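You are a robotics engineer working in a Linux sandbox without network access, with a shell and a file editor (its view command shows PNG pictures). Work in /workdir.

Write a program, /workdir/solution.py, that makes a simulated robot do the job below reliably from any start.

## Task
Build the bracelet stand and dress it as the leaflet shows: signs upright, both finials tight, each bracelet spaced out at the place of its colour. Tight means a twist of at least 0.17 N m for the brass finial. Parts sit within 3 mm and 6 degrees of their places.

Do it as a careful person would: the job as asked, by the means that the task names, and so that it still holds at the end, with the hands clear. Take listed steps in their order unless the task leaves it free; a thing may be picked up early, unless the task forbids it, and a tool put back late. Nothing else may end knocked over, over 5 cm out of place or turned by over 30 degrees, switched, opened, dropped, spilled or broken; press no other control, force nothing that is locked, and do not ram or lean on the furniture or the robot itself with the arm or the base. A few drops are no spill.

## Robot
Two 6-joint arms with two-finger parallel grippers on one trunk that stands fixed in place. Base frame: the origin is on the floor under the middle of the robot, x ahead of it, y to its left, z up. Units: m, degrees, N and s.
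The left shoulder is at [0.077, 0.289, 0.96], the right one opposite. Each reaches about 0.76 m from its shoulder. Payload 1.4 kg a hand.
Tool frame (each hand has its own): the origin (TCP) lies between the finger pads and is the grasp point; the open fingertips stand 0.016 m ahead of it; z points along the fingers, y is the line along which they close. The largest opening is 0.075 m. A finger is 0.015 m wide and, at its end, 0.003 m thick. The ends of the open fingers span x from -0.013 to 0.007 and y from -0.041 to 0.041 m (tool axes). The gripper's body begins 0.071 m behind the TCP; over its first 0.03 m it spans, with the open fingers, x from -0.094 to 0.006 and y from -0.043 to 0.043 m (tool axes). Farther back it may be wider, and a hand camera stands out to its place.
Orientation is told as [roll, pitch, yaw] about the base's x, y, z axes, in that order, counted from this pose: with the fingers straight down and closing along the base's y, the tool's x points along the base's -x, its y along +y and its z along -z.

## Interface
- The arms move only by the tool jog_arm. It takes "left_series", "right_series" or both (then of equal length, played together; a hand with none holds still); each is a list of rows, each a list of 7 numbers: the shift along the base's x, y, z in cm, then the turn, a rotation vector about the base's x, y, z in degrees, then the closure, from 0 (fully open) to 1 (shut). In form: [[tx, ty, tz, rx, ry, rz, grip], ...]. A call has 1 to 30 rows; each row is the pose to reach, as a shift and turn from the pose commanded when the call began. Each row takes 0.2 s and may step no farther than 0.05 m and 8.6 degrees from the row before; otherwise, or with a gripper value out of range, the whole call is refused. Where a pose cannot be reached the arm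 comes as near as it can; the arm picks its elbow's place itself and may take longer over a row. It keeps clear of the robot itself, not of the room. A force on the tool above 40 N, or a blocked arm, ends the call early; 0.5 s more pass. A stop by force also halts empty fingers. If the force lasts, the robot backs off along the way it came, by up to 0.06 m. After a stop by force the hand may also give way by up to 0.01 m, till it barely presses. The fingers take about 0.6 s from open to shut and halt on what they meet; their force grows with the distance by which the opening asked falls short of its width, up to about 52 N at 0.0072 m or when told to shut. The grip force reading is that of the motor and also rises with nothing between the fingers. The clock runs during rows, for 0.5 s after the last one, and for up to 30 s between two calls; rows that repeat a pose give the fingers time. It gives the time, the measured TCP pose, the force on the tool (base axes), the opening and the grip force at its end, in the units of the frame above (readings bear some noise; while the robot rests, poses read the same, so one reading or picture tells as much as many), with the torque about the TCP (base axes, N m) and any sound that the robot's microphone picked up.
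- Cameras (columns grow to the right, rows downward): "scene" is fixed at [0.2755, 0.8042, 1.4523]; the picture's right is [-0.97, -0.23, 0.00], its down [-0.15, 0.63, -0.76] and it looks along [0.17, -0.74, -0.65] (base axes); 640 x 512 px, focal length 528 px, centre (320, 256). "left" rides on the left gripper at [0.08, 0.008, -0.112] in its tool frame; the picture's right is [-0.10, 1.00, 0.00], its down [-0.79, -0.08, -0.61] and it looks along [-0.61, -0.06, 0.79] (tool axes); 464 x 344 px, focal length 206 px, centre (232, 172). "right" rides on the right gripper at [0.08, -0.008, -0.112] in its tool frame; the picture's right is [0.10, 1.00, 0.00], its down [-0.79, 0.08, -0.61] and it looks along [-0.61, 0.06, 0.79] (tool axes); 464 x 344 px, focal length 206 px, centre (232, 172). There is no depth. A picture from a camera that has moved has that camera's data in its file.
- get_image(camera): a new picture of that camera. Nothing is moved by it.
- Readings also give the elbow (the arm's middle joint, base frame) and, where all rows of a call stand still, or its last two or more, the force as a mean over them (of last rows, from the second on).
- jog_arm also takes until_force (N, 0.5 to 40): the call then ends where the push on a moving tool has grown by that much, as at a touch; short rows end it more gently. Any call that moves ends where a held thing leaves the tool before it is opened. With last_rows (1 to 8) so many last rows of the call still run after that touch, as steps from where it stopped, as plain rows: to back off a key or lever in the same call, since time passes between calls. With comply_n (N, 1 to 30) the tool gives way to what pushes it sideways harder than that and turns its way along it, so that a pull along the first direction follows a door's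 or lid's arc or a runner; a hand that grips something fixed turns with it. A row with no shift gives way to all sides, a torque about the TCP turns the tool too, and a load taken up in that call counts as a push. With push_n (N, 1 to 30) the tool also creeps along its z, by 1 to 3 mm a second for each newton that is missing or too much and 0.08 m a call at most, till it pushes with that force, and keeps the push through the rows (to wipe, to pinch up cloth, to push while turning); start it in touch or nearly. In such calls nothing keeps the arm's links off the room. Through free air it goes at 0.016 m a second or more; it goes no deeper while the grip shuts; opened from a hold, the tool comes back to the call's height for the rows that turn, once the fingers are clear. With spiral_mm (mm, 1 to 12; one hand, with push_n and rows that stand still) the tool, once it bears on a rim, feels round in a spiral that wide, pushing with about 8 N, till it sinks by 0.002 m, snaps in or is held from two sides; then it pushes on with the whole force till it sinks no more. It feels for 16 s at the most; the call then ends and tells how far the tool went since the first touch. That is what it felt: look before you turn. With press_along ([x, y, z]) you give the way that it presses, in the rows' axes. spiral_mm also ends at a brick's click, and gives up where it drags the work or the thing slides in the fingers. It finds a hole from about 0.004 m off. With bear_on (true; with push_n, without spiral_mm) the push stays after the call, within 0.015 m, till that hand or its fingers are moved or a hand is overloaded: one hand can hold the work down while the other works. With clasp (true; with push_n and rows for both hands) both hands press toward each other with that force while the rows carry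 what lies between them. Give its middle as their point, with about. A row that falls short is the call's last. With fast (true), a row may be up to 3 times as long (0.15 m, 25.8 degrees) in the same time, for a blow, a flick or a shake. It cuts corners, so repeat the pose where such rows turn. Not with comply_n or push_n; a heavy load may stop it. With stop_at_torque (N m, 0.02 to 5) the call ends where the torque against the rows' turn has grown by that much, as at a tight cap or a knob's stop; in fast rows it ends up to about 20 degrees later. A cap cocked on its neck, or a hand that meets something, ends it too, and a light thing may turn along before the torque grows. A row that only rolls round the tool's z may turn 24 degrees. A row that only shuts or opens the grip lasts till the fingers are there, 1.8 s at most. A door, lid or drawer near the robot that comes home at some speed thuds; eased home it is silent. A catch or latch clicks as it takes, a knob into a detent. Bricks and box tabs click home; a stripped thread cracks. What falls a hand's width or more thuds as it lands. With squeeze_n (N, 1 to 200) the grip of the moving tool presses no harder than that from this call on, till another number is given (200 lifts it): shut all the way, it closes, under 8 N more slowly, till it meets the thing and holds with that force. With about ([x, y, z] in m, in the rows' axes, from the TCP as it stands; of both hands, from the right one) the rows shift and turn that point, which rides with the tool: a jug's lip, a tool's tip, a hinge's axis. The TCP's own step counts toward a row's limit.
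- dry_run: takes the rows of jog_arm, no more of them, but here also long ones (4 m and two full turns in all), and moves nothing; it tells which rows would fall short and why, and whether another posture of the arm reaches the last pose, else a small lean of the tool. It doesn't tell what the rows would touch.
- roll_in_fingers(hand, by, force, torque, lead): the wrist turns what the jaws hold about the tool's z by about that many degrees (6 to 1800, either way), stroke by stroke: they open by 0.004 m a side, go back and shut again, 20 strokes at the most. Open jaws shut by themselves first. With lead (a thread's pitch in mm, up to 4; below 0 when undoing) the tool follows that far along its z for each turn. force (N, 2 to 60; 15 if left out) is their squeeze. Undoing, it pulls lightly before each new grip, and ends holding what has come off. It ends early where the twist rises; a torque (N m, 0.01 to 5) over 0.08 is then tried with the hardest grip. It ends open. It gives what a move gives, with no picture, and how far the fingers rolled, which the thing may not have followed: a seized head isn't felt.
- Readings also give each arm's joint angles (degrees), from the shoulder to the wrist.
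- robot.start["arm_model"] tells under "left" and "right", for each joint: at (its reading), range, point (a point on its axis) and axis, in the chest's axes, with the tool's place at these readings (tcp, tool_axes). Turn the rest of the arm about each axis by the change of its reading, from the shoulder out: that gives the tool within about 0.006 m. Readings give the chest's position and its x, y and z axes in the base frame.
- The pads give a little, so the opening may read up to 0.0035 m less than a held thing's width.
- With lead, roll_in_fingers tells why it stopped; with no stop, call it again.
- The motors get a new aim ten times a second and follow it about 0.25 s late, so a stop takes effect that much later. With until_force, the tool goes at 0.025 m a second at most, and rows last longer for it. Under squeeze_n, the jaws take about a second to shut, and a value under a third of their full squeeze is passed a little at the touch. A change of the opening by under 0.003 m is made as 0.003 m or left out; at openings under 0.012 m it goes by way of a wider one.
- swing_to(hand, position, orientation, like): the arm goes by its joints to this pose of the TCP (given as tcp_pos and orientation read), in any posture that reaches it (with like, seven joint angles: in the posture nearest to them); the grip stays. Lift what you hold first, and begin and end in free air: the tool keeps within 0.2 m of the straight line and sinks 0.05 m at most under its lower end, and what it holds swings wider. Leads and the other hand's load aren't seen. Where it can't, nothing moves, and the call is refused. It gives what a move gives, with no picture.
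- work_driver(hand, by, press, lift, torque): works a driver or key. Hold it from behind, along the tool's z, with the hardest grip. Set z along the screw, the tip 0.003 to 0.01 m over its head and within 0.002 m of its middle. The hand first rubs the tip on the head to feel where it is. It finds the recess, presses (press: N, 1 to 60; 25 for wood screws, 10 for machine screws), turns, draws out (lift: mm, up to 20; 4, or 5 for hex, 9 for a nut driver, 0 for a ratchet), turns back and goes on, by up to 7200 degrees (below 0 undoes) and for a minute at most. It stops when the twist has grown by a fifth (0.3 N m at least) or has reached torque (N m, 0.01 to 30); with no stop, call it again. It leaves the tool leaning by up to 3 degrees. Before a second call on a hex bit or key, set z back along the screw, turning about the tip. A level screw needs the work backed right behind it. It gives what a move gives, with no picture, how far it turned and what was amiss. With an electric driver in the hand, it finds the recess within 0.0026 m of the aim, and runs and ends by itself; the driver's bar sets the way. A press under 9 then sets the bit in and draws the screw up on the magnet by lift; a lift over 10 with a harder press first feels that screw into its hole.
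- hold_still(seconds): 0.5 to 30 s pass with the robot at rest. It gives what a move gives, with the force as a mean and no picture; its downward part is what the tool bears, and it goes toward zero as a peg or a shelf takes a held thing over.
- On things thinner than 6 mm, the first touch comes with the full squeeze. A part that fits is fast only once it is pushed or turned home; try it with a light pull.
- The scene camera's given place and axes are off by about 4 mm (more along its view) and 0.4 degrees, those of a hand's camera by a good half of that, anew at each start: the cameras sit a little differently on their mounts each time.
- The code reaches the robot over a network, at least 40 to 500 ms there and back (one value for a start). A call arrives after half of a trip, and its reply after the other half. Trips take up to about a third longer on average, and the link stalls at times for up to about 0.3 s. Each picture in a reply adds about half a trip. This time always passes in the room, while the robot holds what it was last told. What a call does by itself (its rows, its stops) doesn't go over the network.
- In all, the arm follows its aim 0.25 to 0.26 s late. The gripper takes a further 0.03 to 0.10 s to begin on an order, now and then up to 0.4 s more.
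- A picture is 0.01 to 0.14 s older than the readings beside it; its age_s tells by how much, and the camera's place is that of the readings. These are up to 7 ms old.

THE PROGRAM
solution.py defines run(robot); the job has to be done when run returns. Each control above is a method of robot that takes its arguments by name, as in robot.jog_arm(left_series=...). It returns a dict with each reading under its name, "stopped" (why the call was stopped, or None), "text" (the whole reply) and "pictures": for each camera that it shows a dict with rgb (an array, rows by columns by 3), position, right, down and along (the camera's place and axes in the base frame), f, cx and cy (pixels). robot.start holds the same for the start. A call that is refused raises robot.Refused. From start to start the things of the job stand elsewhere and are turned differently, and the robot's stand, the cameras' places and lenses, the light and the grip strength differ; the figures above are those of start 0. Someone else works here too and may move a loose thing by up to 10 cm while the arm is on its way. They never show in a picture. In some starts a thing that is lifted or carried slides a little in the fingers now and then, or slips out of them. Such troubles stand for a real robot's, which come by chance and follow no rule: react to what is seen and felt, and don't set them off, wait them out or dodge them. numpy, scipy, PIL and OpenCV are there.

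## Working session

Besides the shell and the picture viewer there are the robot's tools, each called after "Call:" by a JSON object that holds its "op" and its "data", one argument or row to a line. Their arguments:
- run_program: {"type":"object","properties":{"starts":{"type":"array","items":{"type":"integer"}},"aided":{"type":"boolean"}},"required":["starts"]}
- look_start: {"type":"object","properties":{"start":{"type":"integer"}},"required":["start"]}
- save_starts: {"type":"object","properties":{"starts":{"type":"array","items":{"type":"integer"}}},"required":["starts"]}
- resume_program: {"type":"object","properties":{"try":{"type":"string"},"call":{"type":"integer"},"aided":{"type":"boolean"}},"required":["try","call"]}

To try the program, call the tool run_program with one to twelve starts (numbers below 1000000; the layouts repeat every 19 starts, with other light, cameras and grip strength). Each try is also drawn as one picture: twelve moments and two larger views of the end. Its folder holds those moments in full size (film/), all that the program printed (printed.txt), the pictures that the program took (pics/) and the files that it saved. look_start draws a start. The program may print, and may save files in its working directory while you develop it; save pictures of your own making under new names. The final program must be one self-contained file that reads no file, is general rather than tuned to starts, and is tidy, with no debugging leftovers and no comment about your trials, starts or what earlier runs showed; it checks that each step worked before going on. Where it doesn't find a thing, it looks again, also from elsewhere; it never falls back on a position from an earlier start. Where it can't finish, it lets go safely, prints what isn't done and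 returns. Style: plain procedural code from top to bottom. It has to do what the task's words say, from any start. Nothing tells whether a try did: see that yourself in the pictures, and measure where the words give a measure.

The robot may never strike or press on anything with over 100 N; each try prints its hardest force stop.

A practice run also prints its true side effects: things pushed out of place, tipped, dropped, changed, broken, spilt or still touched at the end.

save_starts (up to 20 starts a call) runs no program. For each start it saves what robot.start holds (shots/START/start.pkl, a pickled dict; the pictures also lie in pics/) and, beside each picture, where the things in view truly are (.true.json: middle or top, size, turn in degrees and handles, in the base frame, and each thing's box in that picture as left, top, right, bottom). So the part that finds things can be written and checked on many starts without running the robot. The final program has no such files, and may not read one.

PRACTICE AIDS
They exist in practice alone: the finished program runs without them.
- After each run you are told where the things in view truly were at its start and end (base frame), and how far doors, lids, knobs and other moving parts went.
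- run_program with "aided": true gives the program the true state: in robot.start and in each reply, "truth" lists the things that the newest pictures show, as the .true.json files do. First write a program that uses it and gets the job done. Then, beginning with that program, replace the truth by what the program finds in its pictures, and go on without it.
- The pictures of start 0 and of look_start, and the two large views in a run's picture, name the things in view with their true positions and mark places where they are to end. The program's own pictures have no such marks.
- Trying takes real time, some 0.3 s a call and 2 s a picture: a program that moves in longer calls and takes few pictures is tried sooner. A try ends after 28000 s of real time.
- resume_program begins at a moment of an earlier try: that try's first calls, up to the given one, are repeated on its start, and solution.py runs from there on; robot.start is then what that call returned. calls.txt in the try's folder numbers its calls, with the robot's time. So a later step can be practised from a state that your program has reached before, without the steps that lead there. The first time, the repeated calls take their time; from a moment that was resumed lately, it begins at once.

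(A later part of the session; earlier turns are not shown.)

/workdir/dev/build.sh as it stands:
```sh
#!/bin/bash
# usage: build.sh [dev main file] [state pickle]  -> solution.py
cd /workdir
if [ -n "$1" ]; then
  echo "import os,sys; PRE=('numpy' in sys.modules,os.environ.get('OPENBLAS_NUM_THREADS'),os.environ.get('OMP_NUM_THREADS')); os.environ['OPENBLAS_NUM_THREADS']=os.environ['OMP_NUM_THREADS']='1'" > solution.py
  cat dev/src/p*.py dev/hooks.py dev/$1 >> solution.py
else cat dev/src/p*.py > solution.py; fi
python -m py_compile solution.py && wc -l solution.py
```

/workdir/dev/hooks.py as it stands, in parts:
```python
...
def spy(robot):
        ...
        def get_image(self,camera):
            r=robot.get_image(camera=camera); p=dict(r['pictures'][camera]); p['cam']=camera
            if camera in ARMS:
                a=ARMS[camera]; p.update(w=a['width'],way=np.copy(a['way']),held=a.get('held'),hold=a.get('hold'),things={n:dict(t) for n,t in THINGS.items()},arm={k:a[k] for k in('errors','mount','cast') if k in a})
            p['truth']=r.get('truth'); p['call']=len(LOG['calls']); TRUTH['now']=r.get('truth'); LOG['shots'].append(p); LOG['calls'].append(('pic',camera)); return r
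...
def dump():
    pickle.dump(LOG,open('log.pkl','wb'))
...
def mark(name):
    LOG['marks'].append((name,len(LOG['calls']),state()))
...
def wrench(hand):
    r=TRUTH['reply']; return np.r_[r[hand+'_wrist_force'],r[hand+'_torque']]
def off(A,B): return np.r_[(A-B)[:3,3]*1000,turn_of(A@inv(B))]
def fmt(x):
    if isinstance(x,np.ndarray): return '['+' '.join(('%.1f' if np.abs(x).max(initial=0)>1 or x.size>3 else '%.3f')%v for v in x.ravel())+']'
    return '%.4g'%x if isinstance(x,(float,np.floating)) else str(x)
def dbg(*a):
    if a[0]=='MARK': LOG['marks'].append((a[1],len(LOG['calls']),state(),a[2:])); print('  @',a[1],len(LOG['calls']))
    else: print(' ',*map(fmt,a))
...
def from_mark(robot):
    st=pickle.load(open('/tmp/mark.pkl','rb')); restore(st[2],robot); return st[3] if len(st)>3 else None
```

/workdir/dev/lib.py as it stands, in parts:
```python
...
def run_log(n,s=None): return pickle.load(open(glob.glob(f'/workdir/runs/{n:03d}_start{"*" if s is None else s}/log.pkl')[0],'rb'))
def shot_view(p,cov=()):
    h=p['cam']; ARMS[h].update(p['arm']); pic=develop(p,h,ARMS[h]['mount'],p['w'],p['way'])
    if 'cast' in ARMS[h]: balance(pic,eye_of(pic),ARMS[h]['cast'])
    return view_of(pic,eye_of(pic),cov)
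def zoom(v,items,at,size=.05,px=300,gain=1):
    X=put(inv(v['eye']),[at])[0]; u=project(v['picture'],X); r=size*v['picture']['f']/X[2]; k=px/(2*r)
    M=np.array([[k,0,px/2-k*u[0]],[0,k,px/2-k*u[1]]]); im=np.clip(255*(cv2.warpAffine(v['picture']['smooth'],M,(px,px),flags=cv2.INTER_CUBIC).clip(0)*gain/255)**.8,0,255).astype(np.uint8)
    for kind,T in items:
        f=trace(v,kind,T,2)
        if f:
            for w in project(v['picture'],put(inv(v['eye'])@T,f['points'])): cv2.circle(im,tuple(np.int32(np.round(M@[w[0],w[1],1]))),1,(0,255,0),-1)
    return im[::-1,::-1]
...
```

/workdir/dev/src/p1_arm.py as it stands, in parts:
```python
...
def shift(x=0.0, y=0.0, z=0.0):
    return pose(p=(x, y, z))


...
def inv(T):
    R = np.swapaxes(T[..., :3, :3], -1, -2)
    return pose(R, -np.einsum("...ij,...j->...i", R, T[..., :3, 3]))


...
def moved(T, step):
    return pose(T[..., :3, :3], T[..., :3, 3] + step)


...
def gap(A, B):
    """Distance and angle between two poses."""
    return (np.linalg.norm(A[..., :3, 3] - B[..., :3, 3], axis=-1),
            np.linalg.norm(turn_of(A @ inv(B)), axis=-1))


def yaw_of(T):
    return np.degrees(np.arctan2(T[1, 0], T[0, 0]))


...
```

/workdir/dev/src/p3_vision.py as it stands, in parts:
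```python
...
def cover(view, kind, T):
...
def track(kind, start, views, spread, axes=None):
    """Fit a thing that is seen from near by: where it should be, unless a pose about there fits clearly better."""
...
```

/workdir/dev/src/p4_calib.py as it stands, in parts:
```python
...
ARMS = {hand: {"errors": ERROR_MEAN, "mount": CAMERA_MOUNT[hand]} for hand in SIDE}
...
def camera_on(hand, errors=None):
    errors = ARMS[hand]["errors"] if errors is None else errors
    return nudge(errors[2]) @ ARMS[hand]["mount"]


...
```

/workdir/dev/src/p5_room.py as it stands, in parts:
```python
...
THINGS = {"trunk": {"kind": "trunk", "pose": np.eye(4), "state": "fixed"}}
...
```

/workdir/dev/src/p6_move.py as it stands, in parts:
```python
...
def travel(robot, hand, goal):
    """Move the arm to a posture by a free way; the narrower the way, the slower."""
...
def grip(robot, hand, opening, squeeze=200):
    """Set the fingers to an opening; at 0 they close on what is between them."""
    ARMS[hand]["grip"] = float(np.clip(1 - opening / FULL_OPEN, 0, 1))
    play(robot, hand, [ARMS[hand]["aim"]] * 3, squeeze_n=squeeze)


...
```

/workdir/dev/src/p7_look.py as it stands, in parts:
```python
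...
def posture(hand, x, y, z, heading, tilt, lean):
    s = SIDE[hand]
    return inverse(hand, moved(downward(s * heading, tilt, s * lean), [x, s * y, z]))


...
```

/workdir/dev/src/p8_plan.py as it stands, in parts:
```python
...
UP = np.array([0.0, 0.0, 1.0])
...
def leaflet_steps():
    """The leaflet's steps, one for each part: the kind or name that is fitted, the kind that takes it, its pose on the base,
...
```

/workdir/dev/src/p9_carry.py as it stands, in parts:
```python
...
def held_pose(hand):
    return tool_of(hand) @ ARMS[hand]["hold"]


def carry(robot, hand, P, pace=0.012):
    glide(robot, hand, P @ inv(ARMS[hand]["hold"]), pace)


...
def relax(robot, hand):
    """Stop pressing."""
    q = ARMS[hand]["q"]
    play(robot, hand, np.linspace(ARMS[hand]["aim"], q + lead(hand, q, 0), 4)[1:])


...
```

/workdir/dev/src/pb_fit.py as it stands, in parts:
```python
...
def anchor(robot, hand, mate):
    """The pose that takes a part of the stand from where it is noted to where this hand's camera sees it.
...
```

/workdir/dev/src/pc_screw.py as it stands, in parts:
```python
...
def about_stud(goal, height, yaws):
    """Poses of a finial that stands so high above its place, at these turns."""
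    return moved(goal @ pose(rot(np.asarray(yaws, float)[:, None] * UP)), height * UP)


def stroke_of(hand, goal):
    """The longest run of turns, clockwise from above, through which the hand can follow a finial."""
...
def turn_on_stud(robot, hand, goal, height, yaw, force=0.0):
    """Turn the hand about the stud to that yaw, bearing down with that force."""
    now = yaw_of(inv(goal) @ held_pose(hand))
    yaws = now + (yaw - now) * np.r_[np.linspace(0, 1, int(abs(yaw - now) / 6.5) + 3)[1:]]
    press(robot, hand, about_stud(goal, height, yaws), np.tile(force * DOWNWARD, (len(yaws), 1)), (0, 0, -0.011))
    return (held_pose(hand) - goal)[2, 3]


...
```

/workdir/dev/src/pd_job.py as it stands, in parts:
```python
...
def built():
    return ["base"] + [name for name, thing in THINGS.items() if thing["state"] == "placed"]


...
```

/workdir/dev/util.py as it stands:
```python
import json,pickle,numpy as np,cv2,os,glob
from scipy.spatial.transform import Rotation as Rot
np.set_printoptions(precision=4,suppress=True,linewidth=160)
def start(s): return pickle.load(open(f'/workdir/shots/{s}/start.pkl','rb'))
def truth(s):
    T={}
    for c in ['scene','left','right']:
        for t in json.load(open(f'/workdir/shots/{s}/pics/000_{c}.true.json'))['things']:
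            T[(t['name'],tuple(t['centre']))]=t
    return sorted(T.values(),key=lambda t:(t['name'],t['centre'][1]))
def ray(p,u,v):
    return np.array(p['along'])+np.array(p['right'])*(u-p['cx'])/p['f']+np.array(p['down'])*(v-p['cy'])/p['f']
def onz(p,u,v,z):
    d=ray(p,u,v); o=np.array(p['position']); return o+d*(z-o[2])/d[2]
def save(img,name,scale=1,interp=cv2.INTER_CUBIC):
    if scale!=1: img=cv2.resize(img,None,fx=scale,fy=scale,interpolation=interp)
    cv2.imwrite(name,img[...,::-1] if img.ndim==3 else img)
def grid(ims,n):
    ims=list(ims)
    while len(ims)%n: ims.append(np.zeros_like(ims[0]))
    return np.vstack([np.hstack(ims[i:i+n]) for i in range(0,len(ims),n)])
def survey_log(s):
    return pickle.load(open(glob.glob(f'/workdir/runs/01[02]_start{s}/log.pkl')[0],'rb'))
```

```bash
cd /workdir; cat dev/lib.py dev/sh1.py; cat runs/039_start1/printed.txt | head -80; ls runs/039_start1 runs/039_start1/pics | head -60
```

```text
import sys,time; sys.path.insert(0,'/workdir/dev')
from util import *
for _f in sorted(glob.glob('/workdir/dev/src/p*.py')): exec(compile(open(_f).read(),_f,'exec'))
bare=view_of
def overlay(view,items,k=2,mask=False):
    pic=view['picture']; im=cv2.resize(np.clip(pic['smooth'],0,255).astype(np.uint8),None,fx=k,fy=k,interpolation=cv2.INTER_CUBIC)
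    if mask: im[cv2.resize(pic['free'].astype(np.uint8),None,fx=k,fy=k,interpolation=cv2.INTER_NEAREST)==0,0]+=60
    for kind,T in items:
        f=trace(view,kind,T,2)
        if f:
            for u in project(pic,put(inv(view['eye'])@T,f['points'])): cv2.circle(im,tuple(np.int32((u+.5)*k)),max(1,k//3),(0,255,0),-1)
    return im[::-1,::-1]
def true_things(s):
    out=[]
    for t in truth(s):
        n=t['name']; c=np.array(t['centre']); y=t['yaw']
        if 'base' in n: out.append(('base',pose(rot([0,0,y+90]),[c[0],c[1],.768])))
        elif 'post' in n: out.append((n.split()[0]+' post',pose(rot([0,0,y+90]),[c[0],c[1],.746])))
        elif 'collar' in n: out.append(('collar',pose(rot([0,0,y]),c)))
        elif 'velvet' in n: out.append(('bar',pose(rot([0,0,y]),c)))
        elif 'bracelet' in n: out.append(('bracelet',pose(rot([0,0,y])@rot([0,t['tilt'],0]),c)))
    S=sorted([t['centre'] for t in truth(s) if 'sign' in t['name']])
    if len(S)==3: out+=[(k+' sign',pose(p=c)) for k,c in zip(('red','cream','black'),S)]
    return out
def oldcam(h,p,q,way,tau,mount):
    T=forward(h,q+p[:6]+p[17:23]*way+p[23:29]*tau+p[29:35]*np.tanh(tau/.1)); sh=pose(p=shoulder(h))
    return sh@pose(rot([p[9],p[10],0]),p[6:9]/1000)@inv(sh)@T@pose(rot(p[11:14]),p[14:17]/1000)@mount
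def true_views(s):
    CAL=pickle.load(open('/tmp/cal.pkl','rb')); OUT=pickle.load(open('/tmp/sight.pkl','rb')); L,M=survey_log(s); V=[]
    for h in SIDE:
        o=OUT[s,h]; W=[]
        for x in o['S']:
            p=L[x['i']]; pic=develop(p,h,o['mount'],p['w'],p['way']); W.append(bare(pic,oldcam(h,CAL[s,h],x['q'],x['way'],x['tau'],o['mount'])))
        t=np.vstack([table_pixels(v['picture'],v['eye']) for v in W]); t=t[t[:,2]>np.percentile(t[:,2],45)]; cast=np.median(t,0)
        for v in W: balance(v['picture'],v['eye'],cast)
        V+=W
    return V
def more_things(s):
    T=true_things(s); d=dict(T)
    T.append(('holder',pose(p=np.r_[(d['short post'][:2,3]+d['tall post'][:2,3])/2,.753]))); T.append(('rack',pose(p=np.r_[d["cream sign"][:2,3],.752])))
    return T
def crop(v,items,at,size=.09,k=6):
    X=put(inv(v['eye']),[at])[0]; u=project(v['picture'],X); r=int(size*206/X[2]); 
    if not in_sight(v['picture'],X,u)[0]: return None
    im=overlay(v,items,k)[::-1,::-1]; return cv2.resize(cv2.getRectSubPix(np.ascontiguousarray(im),(2*r*k,2*r*k),tuple((u+.5)*k)),(460,460),interpolation=cv2.INTER_AREA)[::-1,::-1]
def load_survey(s):
    L,M=survey_log(s); P=[]
    for h in SIDE:
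        fit_mount(h,[develop(p,h,CAMERA_MOUNT[h],p['w'],p['way']) for p in L if p['cam']==h and p['w']>.07])
        P+=[develop(p,h,ARMS[h]['mount'],p['w'],p['way']) for p in L if p['cam']==h]
    return P
def cal_views(s):
    """views by the program's own calibration, and the pose that takes truth into that frame"""
    P=load_survey(s)
    if not os.path.exists(f'/tmp/c{s}.pkl'):
        B=calibrate(P); pickle.dump((B,{h:dict(ARMS[h]) for h in SIDE}),open(f'/tmp/c{s}.pkl','wb'))
    B,A=pickle.load(open(f'/tmp/c{s}.pkl','rb'))
    for h in SIDE: ARMS[h].update(A[h]); fit_cast(h,[p for p in P if p['hand']==h])
    return [view_of(p,eye_of(p),[('trunk',np.eye(4))]) for p in P],B,B@inv(dict(true_things(s))['base'])
def run_log(n,s=None): return pickle.load(open(glob.glob(f'/workdir/runs/{n:03d}_start{"*" if s is None else s}/log.pkl')[0],'rb'))
def shot_view(p,cov=()):
    h=p['cam']; ARMS[h].update(p['arm']); pic=develop(p,h,ARMS[h]['mount'],p['w'],p['way'])
    if 'cast' in ARMS[h]: balance(pic,eye_of(pic),ARMS[h]['cast'])
    return view_of(pic,eye_of(pic),cov)
def zoom(v,items,at,size=.05,px=300,gain=1):
    X=put(inv(v['eye']),[at])[0]; u=project(v['picture'],X); r=size*v['picture']['f']/X[2]; k=px/(2*r)
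    M=np.array([[k,0,px/2-k*u[0]],[0,k,px/2-k*u[1]]]); im=np.clip(255*(cv2.warpAffine(v['picture']['smooth'],M,(px,px),flags=cv2.INTER_CUBIC).clip(0)*gain/255)**.8,0,255).astype(np.uint8)
    for kind,T in items:
        f=trace(v,kind,T,2)
        if f:
            for w in project(v['picture'],put(inv(v['eye'])@T,f['points'])): cv2.circle(im,tuple(np.int32(np.round(M@[w[0],w[1],1]))),1,(0,255,0),-1)
    return im[::-1,::-1]
def load_run(n,s,count=None):
    L=run_log(n,s); P=[]
    for h in SIDE: ARMS[h].update([p for p in L['shots'] if p['cam']==h][-1]['arm'])
    for p in L['shots'][:count]:
        h=p['cam']; P.append(develop(p,h,ARMS[h]['mount'],p['w'],p['way'])); balance(P[-1],eye_of(P[-1]),ARMS[h]['cast'])
    return L,P
def report(s,things=None,least=0):
    things=things or THINGS; W=things['base']['pose']@inv(dict(true_things(s))['base']); o=''
    for n,t in things.items():
        c=[gap(t['pose'],W@T)[0]*1000 for k,T in more_things(s) if k==t['kind']]
        if n not in('trunk','base','unknown') and (not c or min(c)>least): o+='%s(%d,%d,%d)%s '%(n.replace('bracelet','b'),*t['pose'][:3,3]*1000,'e%.0f'%min(c) if c else '')
    print(s,o)
import copy
def world(s):
    st=copy.deepcopy(pickle.load(open('/workdir/dev/worlds.pkl','rb'))[s][2]); THINGS.clear(); THINGS.update(st['things']); TABLE[:]=st['table']
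    for h in SIDE: ARMS[h].clear(); ARMS[h].update(st['arms'][h])
COL={'teal':(0,150,150),'blue':(0,0,255),'purple':(150,0,200),'red':(255,0,0),'orange':(255,140,0),'yellow':(220,200,0),'green':(0,180,0),'white':(150,150,150)}
def draw(k=330,label=''):
    im=np.full((int(.8*k),int(1.4*k),3),255,np.uint8); f=lambda p:(int((.7-p[1])*k),int((.9-p[0])*k))
    cv2.rectangle(im,f(TABLE[0]),f(TABLE[1]),(200,200,200))
    for n,t in THINGS.items():
        for p in put(t['pose'],SHAPES[t['kind']]['edges'][:,:3]): cv2.circle(im,f(p),0,COL.get(n.split()[0],(0,0,0)),-1)
    cv2.putText(im,label,(3,14),0,.5,(0,0,0)); return im
from lib import *
L=run_log(int(sys.argv[1])); ims=[]
idx=eval(sys.argv[2]) if len(sys.argv)>2 else range(len(L['shots']))
size=float(sys.argv[3]) if len(sys.argv)>3 else .06
for i in idx:
    p=L['shots'][i]; v=shot_view(p); h=p['cam']; T=v['eye']@inv(camera_on(h))
    items=[(t['kind'],T@p['hold'] if t['state']=='held' else t['pose']) for n,t in p['things'].items() if n not in('trunk','leaflet') and (t['state']=='held' or gap(t['pose'],T)[0]<.2)]
    im=np.ascontiguousarray(zoom(v,items if len(sys.argv)<5 else [],put(T,[[0,0,.02]])[0],size,330)); cv2.putText(im,str(i),(3,14),0,.5,(255,0,0)); ims.append(im)
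save(grid(ims,4),'/tmp/o.png')
  hold [-0.1 0.0 -0.2 -0.0 -0.1 0.0] 0.5537 0.5283 0.0243
  base [0.3 -0.1 0.0 -0.0 -0.0 0.1] 0.7018
  mate [-0.2 0.2 -0.1 -0.6 -0.1 -0.0] 0.7163
[ 110 -105]
  hold [-0.0 -0.0 -0.8 -0.0 0.0 0.0] 0.6027 0.4701 0.0243
  base [0.0 0.0 0.0 0.0 0.0 0.0] 0.08
  mate [0.1 0.1 0.0 -0.0 0.1 0.2] 0.603
above [-1.5 -1.7 11.2 0.3 0.6 110.0] [-0.6 -0.9 -1.8] 0.010  0.0243
touch [-0.9 -1.2 9.8 0.2 0.5 109.8] [0.8 0.8 2.6] -0.010  0.0243
first [2.5 0.5 9.8 0.4 -0.5 -104.8] [-1.7 -3.0 0.1] 0.050  0.024
grip [-0.7 1.2 13.3 0.1 -0.3 109.9] [3.2 2.9 -0.7] 0.010  0.024
   turned 0.9 [0.7 -0.8 14.2 0.1 -0.3 -104.8] [-0.7 -2.4 -0.4] 0.030  0.0232
  @ stroke 14
grip [-0.8 0.2 12.4 0.2 -0.4 109.7] [-2.8 -2.3 0.9] -0.030  0.0243
   turned 0.2 [1.0 -0.2 12.6 -0.0 -0.2 -104.9] [-0.100 -0.900 0.000] 0.040  0.0243
  @ stroke 22
grip [-0.3 0.1 12.1 0.2 -0.2 110.0] [-0.600 -0.400 0.300] -0.010  0.026
   turned 0.4 [2.0 0.4 12.5 0.2 0.0 -105.0] [-0.100 0.000 -0.100] 0.070  0.0245
  @ stroke 30
grip [0.2 1.9 11.5 0.2 -0.3 109.8] [0.8 1.3 0.1] -0.010  0.0238
   turned -0.2 [1.4 -0.7 11.3 0.1 -0.1 -105.0] [-1.8 -2.6 -0.1] 0.040  0.024
  @ stroke 38
grip [0.3 0.9 10.2 0.3 -0.2 109.9] [2.7 2.0 0.7] 0.000  0.0243
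   turned 0.2 [1.5 1.2 10.4 0.2 0.0 -104.8] [-0.700 -0.800 -0.400] 0.060  0.024
  @ stroke 46
grip [-0.9 1.0 9.7 0.3 -0.5 110.0] [-1.000 -0.100 0.300] -0.030  0.0245
   turned -0.0 [1.9 1.2 9.7 0.1 0.0 -104.8] [2.0 1.9 -0.3] -0.010  0.024
  @ stroke 54
grip [0.2 0.6 9.0 0.2 -0.1 109.8] [-2.7 -1.9 -0.3] -0.020  0.024
   turned 0.2 [2.1 0.4 9.2 0.1 -0.2 -104.9] [1.0 1.5 -0.6] 0.030  0.024
  @ stroke 62
grip [-0.3 0.2 8.8 0.3 -0.5 109.8] [-3.2 -2.9 0.2] 0.010  0.0245
   turned -0.0 [1.0 0.2 8.8 0.1 -0.1 -104.9] [-2.1 -2.4 0.3] 0.040  0.024
  @ stroke 70
grip [-0.5 0.5 8.3 0.3 -0.2 109.9] [-2.8 -2.1 0.3] 0.020  0.0243
   turned -0.2 [0.9 0.0 8.1 0.2 0.0 -104.8] [-1.6 -3.6 -0.1] 0.000  0.024
  @ stroke 78
grip [-0.5 -0.1 7.5 0.4 -0.3 109.8] [-2.5 -2.8 -0.2] -0.020  0.0243
   turned -0.3 [1.6 -0.4 7.2 -0.0 0.0 -105.0] [-1.4 -2.5 0.7] 0.010  0.024
  @ stroke 86
grip [-0.9 0.7 6.7 0.2 -0.3 109.9] [-3.2 -2.9 0.2] 0.020  0.0245
   turned -0.1 [0.7 -0.5 6.6 -0.0 -0.1 -105.0] [-0.100 -0.100 -0.500] 0.010  0.024
  @ stroke 94
grip [-0.3 0.6 6.8 0.2 -0.5 109.9] [-1.4 -0.8 -1.6] -0.030  0.0245
   turned -0.5 [1.5 -0.2 6.3 0.2 -0.1 -104.9] [-2.1 -2.3 -0.1] 0.050  0.024
  @ stroke 102
grip [-0.5 0.2 4.8 0.2 -0.3 109.8] [-0.200 -0.500 -0.100] 0.000  0.0243
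   turned 0.1 [1.4 0.0 4.9 -0.0 0.0 -105.1] [-0.900 -0.200 -0.600] 0.030  0.024
  @ stroke 110
grip [-1.1 -0.3 5.0 0.4 -0.3 109.9] [-1.2 -1.5 -0.3] -0.010  0.0243
   turned -0.0 [1.7 -0.9 5.0 0.2 0.0 -105.0] [1.4 -1.0 0.2] -0.020  0.024
  @ stroke 118
grip [-1.4 -0.2 4.3 0.0 -0.5 110.0] [-2.4 -3.3 0.4] 0.010  0.0245
   turned -0.0 [0.8 -0.5 4.3 0.1 -0.1 -104.9] [-2.7 -2.0 -0.4] -0.020  0.024
  @ stroke 126
grip [-0.4 0.9 3.6 0.1 -0.3 109.8] [2.9 3.1 0.8] 0.010  0.0243
   turned -0.2 [1.2 -0.1 3.4 -0.0 -0.1 -105.0] [-0.9 -1.2 -0.5] 0.030  0.024
  @ stroke 134
grip [-0.2 0.8 3.0 0.1 -0.3 109.9] [-1.000 -0.100 -0.300] 0.020  0.0245
   turned -0.2 [0.8 0.4 2.8 -0.0 -0.1 -105.1] [-0.800 -1.000 -0.200] 0.030  0.024
  @ stroke 142
grip [-0.6 0.6 3.2 0.2 -0.4 109.7] [-1.7 -0.8 -0.5] -0.010  0.0245
   turned -0.0 [0.6 0.6 3.2 -0.0 0.2 -104.9] [-1.8 -4.1 -0.7] 0.020  0.024
  @ stroke 150
grip [-0.8 0.9 3.3 0.4 -0.4 109.7] [1.6 1.3 -0.6] 0.020  0.024
   turned 0.0 [1.0 -0.5 3.3 -0.0 -0.1 -105.1] [-1.8 -2.8 -0.9] -0.010  0.024
  @ stroke 158
grip [-1.0 1.3 2.9 0.2 -0.3 109.9] [-1.1 -1.0 -0.5] -0.030  0.0245
   turned 0.1 [0.6 -0.2 3.0 -0.0 -0.1 -104.9] [-2.0 -3.8 0.2] 0.040  0.024
  @ stroke 166
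grip [0.1 1.6 2.9 0.2 -0.5 110.1] [1.8 1.7 -0.9] 0.010  0.0245
   turned -0.2 [0.9 0.1 2.7 -0.0 -0.1 -104.9] [-2.1 -3.0 1.0] 0.000  0.024
  @ stroke 174
grip [-2.3 0.1 2.8 0.3 -0.3 109.7] [-1.0 -1.1 -0.2] 0.000  0.0243
   turned 0.2 [0.8 -0.7 3.0 -0.3 -0.1 -104.8] [-4.2 -5.6 -0.2] -0.010  0.024
  @ stroke 182
grip [-1.1 1.0 2.6 0.2 -0.2 109.9] [0.200 -0.300 0.200] 0.030  0.0245
   turned 0.1 [1.5 0.5 2.7 -0.3 -0.1 -104.8] [1.5 1.8 0.0] 0.040  0.024
  @ stroke 190
grip [-0.1 0.3 4.4 0.1 -0.5 109.8] [-0.3 1.2 0.0] 0.040  0.0245
runs/039_start1:
calls.txt
film
film.png
log.pkl
pics
printed.txt
solution.py

runs/039_start1/pics:
593_right.json
593_right.png
595_right.json
595_right.png
607_right.json
607_right.png
615_right.json
615_right.png
624_right.json
624_right.png
632_right.json
632_right.png
640_right.json
640_right.png
649_right.json
649_right.png
657_right.json
657_right.png
665_right.json
665_right.png
674_right.json
674_right.png
682_right.json
682_right.png
690_right.json
690_right.png
698_right.json
698_right.png
707_right.json
707_right.png
715_right.json
715_right.png
723_right.json
723_right.png
732_right.json
732_right.png
740_right.json
740_right.png
748_right.json
748_right.png
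756_right.json
756_right.png
765_right.json
765_right.png
773_right.json
773_right.png
781_right.json
781_right.png
789_right.json
789_right.png
```

```bash
cd /workdir/dev; export OMP_NUM_THREADS=1 OPENBLAS_NUM_THREADS=1; rm -f /tmp/o.png; python sh1.py 39 "[2,4,6,8,10,12,14,16,18,20,22,25]" .035 x; tail -8 ../runs/039_start1/printed.txt
```

```text
   turned 0.2 [0.8 -0.7 3.0 -0.3 -0.1 -104.8] [-4.2 -5.6 -0.2] -0.010  0.024
  @ stroke 182
grip [-1.1 1.0 2.6 0.2 -0.2 109.9] [0.200 -0.300 0.200] 0.030  0.0245
   turned 0.1 [1.5 0.5 2.7 -0.3 -0.1 -104.8] [1.5 1.8 0.0] 0.040  0.024
  @ stroke 190
grip [-0.1 0.3 4.4 0.1 -0.5 109.8] [-0.3 1.2 0.0] 0.040  0.0245
   turned -0.4 [0.9 1.5 4.0 -0.0 -0.3 -105.1] [3.7 4.3 0.7] -0.010  0.024
  @ stroke 198
```

View /tmp/o.png

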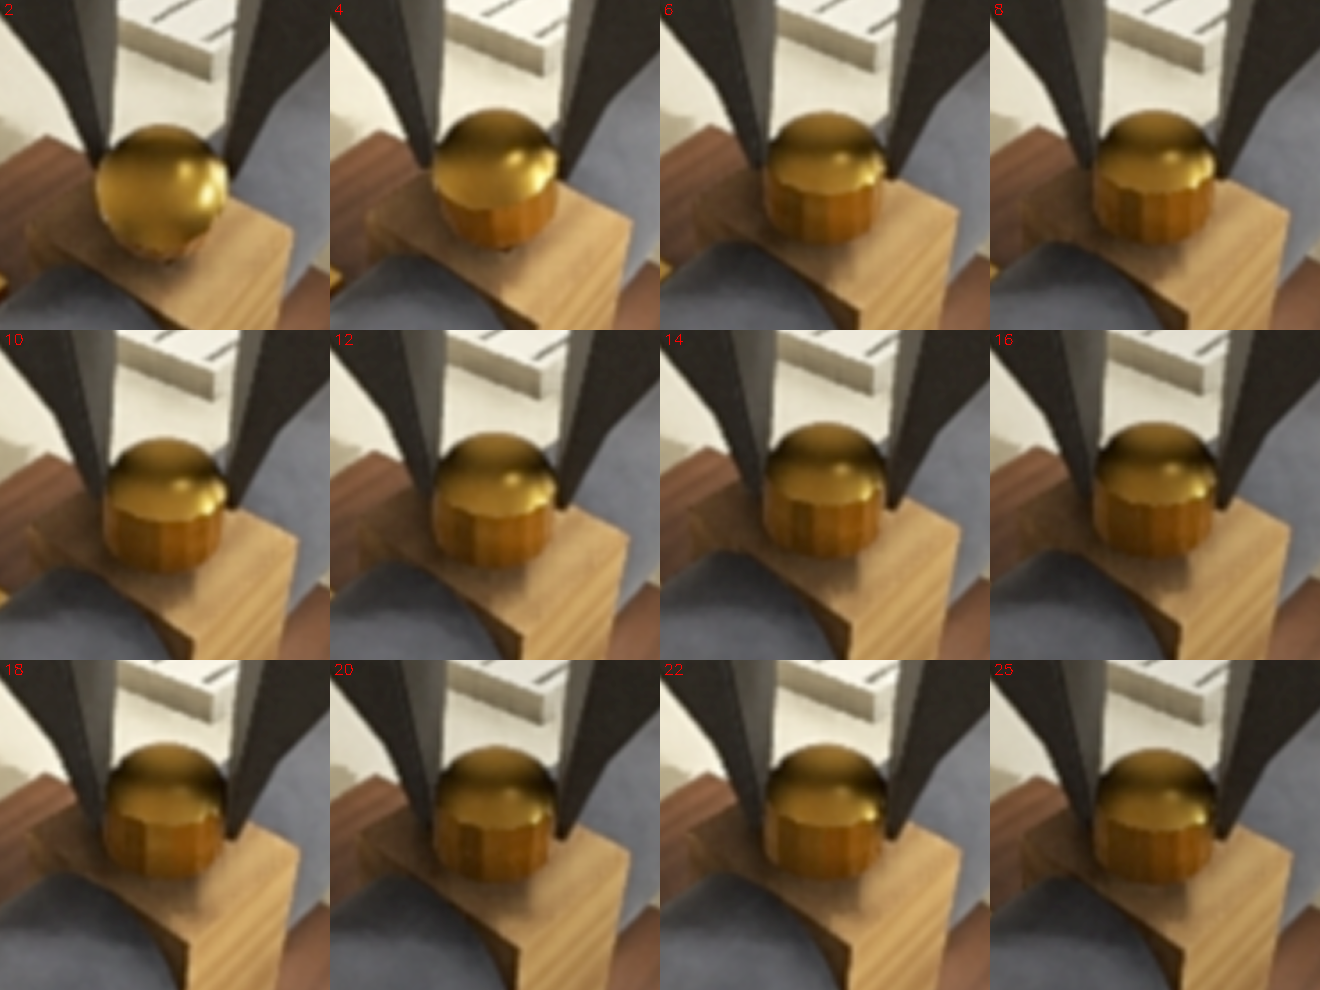

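```bash
cd /workdir/dev; export OMP_NUM_THREADS=1 OPENBLAS_NUM_THREADS=1; cat > fin1.py <<'E'
from lib import *
L=run_log(39); goal=L['marks'][0][3][1]
for i,p in enumerate(L['shots']):
    if i<2: continue
    v=shot_view(p); h=p['cam']; T=v['eye']@inv(camera_on(h)); P=T@p['hold']
    bar=min((t for t in p['things'].values() if t['kind']=='bar'),key=lambda t:gap(t['pose'],P)[0])
    cover(v,'finial',P)
    B,m=track('bar',bar['pose'],[v],[2,2,1,1,1,4])
    v=shot_view(p); best=None
    for z in np.arange(0,.012,.002):
        F,mm=track('finial',B@shift(z=.034+z),[v],[.4,.4,1.5,.3,.3,.1])
        if best is None or mm>best[1]: best=F,mm
    print(i,'%.2f %.2f'%(m,best[1]),np.round((inv(B)@best[0])[:3,3]*1000-[0,0,34],1),np.round(yaw_of(B),1),np.round((B-bar['pose'])[:3,3]*1000,1),'hand %.1f'%((P-goal)[2,3]*1000))
E
python fin1.py
```

```text
2 0.63 0.47 [0.  0.  2.5] -89.8 [-1.   1.1 -0.2] hand 14.2
3 0.67 0.43 [ 0.  -0.   8.3] -89.8 [-0.   1.7 -0.2] hand 12.8
4 0.61 0.40 [-0.1  0.1  3.9] -90.3 [-0.8  0.7 -0.2] hand 12.3
5 0.62 0.48 [-0. -0. -0.] -90.7 [-0.2  0.4 -0.2] hand 11.5
6 0.62 0.43 [-0.   0.   0.1] -91.9 [0.3 0.6 0.1] hand 10.4
7 0.64 0.45 [-0.  -0.  -0.1] -91.6 [ 0.2  1.6 -0.3] hand 9.5
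8 0.64 0.45 [-0.   0.   0.3] -92.5 [-0.   1.   0.1] hand 9.3
9 0.65 0.44 [-0. -0.  0.] -92.4 [-0.1  0.9 -0.1] hand 9.0
10 0.65 0.44 [ 0.  -0.1 -0.1] -92.8 [-0.   0.8 -0.1] hand 8.5
11 0.63 0.48 [-0.  -0.  -0.2] -93.1 [ 0.1  0.6 -0.1] hand 7.4
12 0.64 0.44 [-0.  -0.  -0.2] -93.0 [-0.5  0.7 -0.2] hand 6.6
13 0.65 0.45 [-0.  -0.  -0.1] -94.0 [ 0.7  0.2 -0. ] hand 6.5
14 0.66 0.47 [-0.  -0.  -0.1] -94.3 [0.5 0.3 0.1] hand 5.0
15 0.63 0.45 [-0.  -0.  -0.2] -94.5 [ 0.5  0.4 -0.1] hand 4.8
16 0.65 0.44 [-0.  -0.  -0.3] -94.2 [-0.4  0.4 -0.1] hand 4.2
17 0.67 0.47 [ 0.  -0.  -0.1] -94.5 [ 0.5  0.4 -0.1] hand 3.5
18 0.68 0.46 [ 0.  -0.  -0.1] -94.6 [ 0.5  0.6 -0.1] hand 2.8
19 0.68 0.42 [-0.  -0.  -0.2] -94.4 [-0.2  0.5 -0.1] hand 3.3
20 0.66 0.48 [-0.  -0.  -0.1] -94.6 [ 0.4  0.2 -0.1] hand 3.3
21 0.67 0.48 [-0.  -0.  -0.3] -94.2 [-0.5  0.4 -0.2] hand 3.0
22 0.69 0.46 [-0.  -0.  -0.2] -94.4 [-0.1  0.5 -0.1] hand 2.7
23 0.67 0.41 [-0.  -0.  -0.3] -93.6 [-0.8  0.9 -0.2] hand 3.0
24 0.66 0.44 [-0.  -0.  -0.2] -94.0 [ 0.4  0.9 -0.2] hand 2.7
25 0.68 0.43 [-0.  -0.  -0.2] -94.1 [ 0.4  0.9 -0.1] hand 4.2
```

```bash
cd /workdir/dev; export OMP_NUM_THREADS=1 OPENBLAS_NUM_THREADS=1; cat > fin2.py <<'E'
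from lib import *
for r in (38,39):
  L=run_log(r)
  for i,p in enumerate(L['shots']):
    t=p['truth']
    print(r,i,None if t is None else [(x['name'],x['centre'],x['yaw'],x['tilt']) for x in t if 'fin' in x['name']],None if t is None else len(t))
print(L['shots'][-1]['truth'])
E
python fin2.py | cut -c1-1500; cat ../runs/038_start1/printed.txt | head -40
```

```text
38 0 [] 16
38 1 [] 16
38 2 [] 16
38 3 [] 16
38 4 [] 16
38 5 [] 16
38 6 [] 16
38 7 [] 16
38 8 [] 16
39 0 None None
39 1 None None
39 2 None None
39 3 None None
39 4 None None
39 5 None None
39 6 None None
39 7 None None
39 8 None None
39 9 None None
39 10 None None
39 11 None None
39 12 None None
39 13 None None
39 14 None None
39 15 None None
39 16 None None
39 17 None None
39 18 None None
39 19 None None
39 20 None None
39 21 None None
39 22 None None
39 23 None None
39 24 None None
39 25 None None
None
{np.int64(-180): np.float64(inf), np.int64(-165): np.float64(inf), np.int64(-150): np.float64(inf), np.int64(-135): np.float64(inf), np.int64(-120): np.float64(inf), np.int64(-105): np.float64(0.8), np.int64(-90): np.float64(0.3), np.int64(-75): np.float64(0.2), np.int64(-60): np.float64(0.2), np.int64(-45): np.float64(0.2), np.int64(-30): np.float64(0.1), np.int64(-15): np.float64(0.1), np.int64(0): np.float64(0.1), np.int64(15): np.float64(0.1), np.int64(30): np.float64(0.1), np.int64(45): np.float64(0.2), np.int64(60): np.float64(0.2), np.int64(75): np.float64(0.2), np.int64(90): np.float64(0.3), np.int64(105): np.float64(0.6), np.int64(120): np.float64(inf), np.int64(135): np.float64(inf), np.int64(150): np.float64(inf), np.int64(165): np.float64(inf), np.int64(180): np.float64(inf)}
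[ 1.  2.  2.  2.  2.  2.  2.  2.  2.  3.  2.  2.  2.  2.  2.  2.  2.  2. -2.  2. -1. -2.  2. -1.  1.]
  hold [-0.1 -0.0 -0.3 -0.0 -0.1 0.0] 0.5663 0.5232 0.0243
  base [0.4 -0.2 0.1 -0.0 0.0 0.1] 0.7069
  mate [-0.2 0.2 -0.1 -0.6 -0.1 -0.0] 0.7137
  above [-2.3 -2.1 11.7 -0.6 0.5 0.0] []
  press 1 [1.0 0.0 10.3 0.1 -0.2 -0.2] [0.4 0.7 2.3 -0.1 -0.0 0.0] []
  press 2 [1.3 0.2 10.1 0.1 -0.2 -0.0] [-1.2 -1.1 2.3 0.0 -0.1 -0.0] []
  press 4 [1.1 -0.1 9.8 0.1 -0.2 -0.1] [-2.1 -2.2 3.6 0.1 -0.2 -0.0] []
  turn [-0.9 0.5 9.9 0.3 -0.4 -29.6] [-1.1 -1.5 2.8 0.1 -0.0 0.1] None []
  turn [-0.0 0.7 9.4 0.5 -0.6 -59.8] [-1.9 -4.1 1.4 0.0 -0.0 0.0] None []
  turn [2.0 1.4 9.9 0.8 -1.1 -90.0] [-0.4 -1.0 1.9 0.0 0.0 0.0] None []
  pull [2.8 1.4 10.9 1.0 -1.2 -90.1] [0.5 -0.6 -2.4 0.1 -0.0 -0.0] []
```

```bash
cd /workdir/dev; export OMP_NUM_THREADS=1 OPENBLAS_NUM_THREADS=1; cat > fin3.py <<'E'
from lib import *
L=run_log(38)
print([x['name'] for x in L['shots'][-1]['truth']]); print(L['shots'][-1]['truth'][0])
st=pickle.load(open('/tmp/mark.pkl','rb'))[2]
for n,t in st['things'].items(): print(n,t['state'],np.round(t['pose'][:3,3],3))
E
python fin3.py | cut -c1-1500
```

```text
['weighted stand base', 'short oak post', 'square brass collar', 'velvet bar', 'tall oak post', 'square brass collar', 'velvet bar', 'sign plate', 'sign plate', 'sign plate', 'wide laced bracelet', 'wide laced bracelet', 'wide laced bracelet', 'wide laced bracelet', 'wide laced bracelet', 'wide laced bracelet']
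{'name': 'weighted stand base', 'centre': [0.363, 0.014, 0.754], 'size': [0.204, 0.208, 0.028], 'yaw': -88.0, 'tilt': 0, 'foot_top_z': [0.74, 0.768]}
trunk fixed [0. 0. 0.]
base loose [0.368 0.011 0.768]
leaflet loose [ 0.647 -0.054  0.739]
bar 1 placed [0.434 0.013 0.923]
bar 2 placed [0.338 0.011 0.838]
tall post placed [0.434 0.013 0.746]
short post placed [0.338 0.011 0.746]
holder fixed [0.513 0.227 0.755]
red sign placed [ 0.284 -0.055  0.773]
cream sign placed [0.281 0.073 0.773]
black sign placed [0.282 0.009 0.773]
rack fixed [ 0.514 -0.249  0.751]
tray 1 loose [ 0.285 -0.341  0.748]
tray 2 loose [0.305 0.308 0.748]
collar 1 placed [0.434 0.013 0.772]
collar 2 placed [0.338 0.011 0.772]
finial 1 loose [ 0.617 -0.314  0.751]
finial 2 held [ 0.58  -0.416  0.751]
purple bracelet loose [ 0.351 -0.5    0.775]
teal bracelet loose [0.257 0.141 0.75 ]
red bracelet loose [0.273 0.472 0.75 ]
blue bracelet loose [ 0.268 -0.412  0.777]
orange bracelet loose [ 0.279 -0.365  0.777]
green bracelet loose [0.305 0.285 0.778]
yellow bracelet loose [0.305 0.335 0.774]
white bracelet loose [ 0.255 -0.185  0.75 ]
```

```bash
cd /workdir/dev; cat > ex19.py <<'E'
def run(robot):
    robot=spy(robot); hand,P,back=from_mark(robot); step=leaflet_steps()[len(built())-1]; arm=ARMS[hand]
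    for n,t in THINGS.items():
        if t['kind']=='bar': t['pose']=moved(t['pose'],.002*UP)
    P=moved(P,.002*UP); mate=min((o for o in built() if THINGS[o]['kind']=='bar'),key=lambda o:gap(THINGS[o]['pose'],P)[0])
    def show(*a,pic=True):
        s=' '.join(map(str,[*a,fmt(off(held_pose(hand),goal)),fmt(wrench(hand)[:3]),'%.3f'%wrench(hand)[5],TRUTH['reply'].get('sound') or '',arm['width']]))
        T=robot.get_image(camera='left')['truth'] if pic else []
        print(s,[(t['name'][:6],*[round(1000*c) for c in t['centre']],t['yaw'],t['tilt']) for t in T if any(k in t['name'] for k in('finial','velvet')) and abs(t['centre'][0]-.335)<.04])
    try:
        travel(robot,'left',posture('left',.38,.24,1.0,-90,25,-10))
        goal=anchor(robot,hand,mate)@P; yaws=stroke_of(hand,goal); print(yaws[[0,-1]])
        turn_on_stud(robot,hand,goal,.02,yaws[0]); goal=anchor(robot,hand,mate)@P
        carry(robot,hand,about_stud(goal,.013,yaws[:1])[0],.006); show('above')
        turn_on_stud(robot,hand,goal,.008,yaws[0],2); show('touch')
        for y in (55,0,-55,-105):
            z=turn_on_stud(robot,hand,goal,.008,y,2); show('first',y)
        relax(robot,hand); show('relax')
        for k in range(6):
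            grip(robot,hand,.038); show('open')
            turn_on_stud(robot,hand,goal,z-.002,yaws[0]); grip(robot,hand,0,12); show('grip')
            for y in (0,-105):
                z=turn_on_stud(robot,hand,goal,(held_pose(hand)-goal)[2,3]-.001,y,2); show('   turned',y)
            relax(robot,hand); dbg('MARK','stroke',hand,goal,yaws)
    except Exception: traceback.print_exc(limit=-2)
    dump()
E
./build.sh ex19.py
```

```text
2006 solution.py
```

Call:
{"op": "resume_program", "data": {
  "try": "037_start1",
  "call": 525,
  "aided": true
}}

```text
start 1: the program ran to its end; ended at 1612 s after 85 calls; force stops 0; side effects: bar finial high is still touched; picture: runs/040_start1/film.png
truly, at the start (base frame, m): weighted stand base middle [0.469, -0.025, 0.754], turned 80.0 degrees; short oak post middle [0.505, 0.2, 0.809], turned -90.0 degrees; square brass collar middle [0.582, 0.15, 0.744], turned 129.0 degrees; velvet bar middle [0.401, 0.306, 0.763], turned -90.0 degrees; tall oak post middle [0.505, 0.26, 0.852], turned -90.0 degrees; square brass collar middle [0.563, 0.307, 0.744], turned 179.0 degrees; velvet bar middle [0.39, -0.308, 0.763], turned -90.0 degrees; sign plate middle [0.51, -0.245, 0.773], turned -90.0 degrees; sign plate middle [0.55, -0.245, 0.773], turned -90.0 degrees; sign plate middle [0.47, -0.245, 0.773], turned -90.0 degrees; wide laced bracelet middle [0.276, -0.363, 0.778], turned -103.0 degrees; wide laced bracelet middle [0.251, 0.143, 0.75], turned 166.0 degrees; wide laced bracelet middle [0.297, 0.334, 0.778], turned -87.0 degrees; wide laced bracelet middle [0.285, -0.052, 0.75], turned -156.0 degrees; wide laced bracelet middle [0.299, 0.286, 0.778], turned -87.0 degrees; wide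 laced bracelet middle [0.264, 0.472, 0.75], turned 96.0 degrees
truly, at the end (base frame, m): weighted stand base middle [0.363, 0.014, 0.754], turned -88.0 degrees; short oak post middle [0.333, 0.014, 0.809], turned -90.0 degrees; square brass collar middle [0.333, 0.013, 0.772], turned 92.0 degrees; velvet bar middle [0.332, 0.014, 0.84], turned 86.0 degrees; tall oak post middle [0.429, 0.016, 0.852], turned -88.0 degrees; square brass collar middle [0.429, 0.016, 0.772], turned -178.0 degrees; velvet bar middle [0.429, 0.015, 0.925], turned 92.0 degrees; sign plate middle [0.275, 0.075, 0.773], turned -89.0 degrees; sign plate middle [0.277, 0.011, 0.773], turned -89.0 degrees; sign plate middle [0.279, -0.053, 0.773], turned -88.0 degrees; wide laced bracelet middle [0.276, -0.363, 0.778], turned -103.0 degrees; wide laced bracelet middle [0.25, 0.145, 0.75], turned 115.0 degrees; wide laced bracelet middle [0.297, 0.334, 0.778], turned -87.0 degrees; wide laced bracelet middle [0.356, -0.523, 0.774], turned -158.0 degrees; wide laced bracelet middle [0.299, 0.286, 0.778], turned -87.0 degrees; wide laced bracelet middle [0.264, 0.472, 0.75], turned 96.0 degrees
-0.010  0.028 [('velvet', 332, 11, 840, 92.0, 2)]
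   turned 0 [1.7 -1.3 8.0 -0.0 -0.4 -0.0] [0.1 0.8 1.1] -0.020  0.028 [('velvet', 329, 13, 840, 92.0, 3)]
   turned -105 [0.2 -3.6 8.8 -0.3 -0.5 -104.7] [-1.7 -2.6 0.1] 0.050  0.0278 [('velvet', 333, 14, 840, 89.0, 1)]
  @ stroke 30
open [0.1 -3.6 9.2 -0.4 -0.7 -104.6] [-0.900 0.200 0.400] 0.030  0.0377 [('velvet', 333, 13, 840, 89.0, 0)]
grip [-0.8 0.4 8.4 -0.0 -0.1 109.9] [-3.8 -2.8 -0.1] 0.020  0.024 [('velvet', 332, 13, 840, 89.0, 0)]
   turned 0 [1.6 0.7 8.4 0.1 -0.3 0.2] [0.6 -0.1 1.2] 0.010  0.024 [('velvet', 332, 13, 840, 89.0, 0)]
   turned -105 [2.6 -1.8 8.1 0.2 -0.7 -104.9] [-1.1 -2.6 0.0] 0.060  0.024 [('velvet', 333, 13, 840, 88.0, 0)]
  @ stroke 41
open [3.6 -2.2 8.1 0.3 -0.7 -105.0] [0.200 -0.100 -0.200] 0.020  0.038 [('velvet', 333, 13, 840, 88.0, 0)]
grip [-0.4 0.9 8.4 -0.1 -0.3 110.0] [-0.600 -0.300 0.400] 0.020  0.024 [('velvet', 333, 13, 840, 88.0, 0)]
   turned 0 [0.7 -0.3 7.9 -0.3 -0.4 0.2] [-0.8 -1.3 0.6] 0.030  0.024 [('velvet', 331, 12, 840, 89.0, 2)]
   turned -105 [1.6 -1.3 8.0 0.4 -0.6 -104.9] [-0.100 -0.300 0.800] -0.010  0.024 [('velvet', 332, 14, 840, 89.0, 1)]
  @ stroke 52
open [2.1 -1.4 8.2 0.5 -0.6 -104.9] [0.100 0.000 -0.600] -0.020  0.038 [('velvet', 333, 13, 840, 89.0, 0)]
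grip [-0.8 0.7 7.7 -0.0 -0.1 109.9] [-2.6 -3.8 -0.5] -0.010  0.0245 [('velvet', 333, 13, 840, 89.0, 0)]
   turned 0 [1.4 -0.5 7.4 0.3 -0.2 0.2] [-0.200 0.200 0.200] -0.010  0.0248 [('velvet', 331, 13, 840, 89.0, 1)]
   turned -105 [2.0 -1.5 7.1 0.4 -0.7 -105.0] [-0.4 -1.5 0.5] 0.010  0.0245 [('velvet', 333, 13, 840, 88.0, 0)]
  @ stroke 63
open [3.1 -1.8 7.4 0.5 -0.7 -105.1] [1.8 2.5 1.0] 0.000  0.0375 [('velvet', 333, 13, 840, 88.0, 0)]
grip [-0.3 0.3 6.7 -0.2 -0.0 109.8] [-1.5 0.0 -0.1] -0.020  0.0245 [('velvet', 333, 13, 840, 88.0, 0)]
   turned 0 [0.7 -1.9 5.9 -0.4 -0.3 0.1] [0.8 1.2 1.0] -0.010  0.0245 [('velvet', 331, 11, 840, 90.0, 2)]
   turned -105 [-0.1 -1.5 4.5 0.0 -0.3 -104.8] [-2.8 -3.7 0.4] 0.020  0.0245 [('velvet', 330, 15, 840, 89.0, 2)]
  @ stroke 74
open [0.2 -1.3 4.8 0.1 -0.2 -104.8] [0.400 0.200 0.000] 0.010  0.0385 [('velvet', 333, 13, 840, 90.0, 0)]
grip [-0.6 0.5 4.1 -0.2 -0.0 109.9] [1.1 0.7 -0.2] 0.000  0.024 [('velvet', 333, 13, 840, 90.0, 0)]
   turned 0 [0.2 0.4 3.6 0.0 -0.2 0.0] [-1.3 -2.1 0.1] -0.010  0.024 [('velvet', 331, 12, 840, 88.0, 1)]
   turned -105 [1.3 -0.2 3.4 0.5 -0.4 -104.9] [-0.800 -0.600 1.000] 0.080  0.024 [('velvet', 332, 14, 840, 86.0, 1)]
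  @ stroke 85
```

```bash
cd /workdir/dev; export OMP_NUM_THREADS=1 OPENBLAS_NUM_THREADS=1; head -16 ../runs/040_start1/printed.txt; cat > fin3.py <<'E'
from lib import *
L=run_log(40)
print([x['name'] for x in L['shots'][-1]['truth']])
ims=[]
goal=L['marks'][0][3][1]
for i,p in enumerate(L['shots']):
    if p['cam']=='left':
        v=shot_view(p); im=np.ascontiguousarray(zoom(v,[],goal[:3,3],.04,260)); cv2.putText(im,str(i),(3,14),0,.5,(255,0,0)); ims.append(im)
save(grid(ims[:20],5),'/tmp/o.png')
E
rm /tmp/o.png; python fin3.py | cut -c1-1500
```

```text
  hold [-0.1 -0.0 -0.2 0.0 -0.2 0.0] 0.5465 0.5307 0.0243
  base [0.3 -0.1 0.1 -0.0 -0.0 0.1] 0.6964
  mate [-0.2 0.1 0.1 -0.6 -0.0 -0.1] 0.7363
[ 110 -105]
  hold [-0.0 -0.0 -0.8 0.0 -0.1 -0.0] 0.6094 0.4607 0.0243
  base [0.0 0.0 0.0 0.0 0.0 0.0] 0.06897
  mate [-0.4 1.0 0.2 -0.1 -0.1 0.4] 0.6143
above [-1.6 -0.9 13.0 0.1 0.5 110.2] [-1.1 -0.9 -1.8] 0.010  0.0243 [('velvet', 333, 13, 840, 92.0, 0)]
touch [-0.6 -1.0 9.3 0.0 0.8 109.9] [1.1 0.8 3.8] 0.010  0.0243 [('velvet', 333, 13, 840, 92.0, 0)]
first 55 [-1.4 -0.7 9.8 0.1 0.0 55.3] [0.7 0.5 1.8] 0.060  0.024 [('velvet', 333, 13, 840, 91.0, 0)]
first 0 [1.2 0.6 9.6 0.4 -0.3 0.1] [0.600 0.500 0.900] 0.030  0.024 [('velvet', 332, 13, 840, 90.0, 0)]
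first -55 [3.3 0.9 9.9 0.4 -0.7 -55.0] [-0.3 0.3 1.3] -0.030  0.024 [('velvet', 332, 13, 840, 90.0, 0)]
first -105 [2.3 -0.2 9.6 0.9 -0.6 -105.0] [-1.2 -2.2 -0.4] 0.020  0.024 [('velvet', 332, 14, 840, 90.0, 1)]
relax [2.8 0.0 10.0 1.1 -0.8 -104.9] [1.5 1.4 -0.1] 0.010  0.024 [('velvet', 332, 14, 840, 90.0, 1)]
open [3.1 0.0 10.0 1.1 -0.8 -104.9] [-0.500 -0.200 0.100] 0.000  0.038 [('velvet', 333, 14, 840, 90.0, 0)]
grip [-0.1 1.2 9.0 -0.0 -0.1 109.9] [0.200 -0.100 -0.100] -0.010  0.028 [('velvet', 332, 11, 840, 92.0, 2)]
['weighted stand base', 'short oak post', 'square brass collar', 'velvet bar', 'tall oak post', 'square brass collar', 'velvet bar', 'sign plate', 'sign plate', 'sign plate', 'wide laced bracelet', 'wide laced bracelet', 'wide laced bracelet', 'wide laced bracelet', 'wide laced bracelet', 'wide laced bracelet']
```

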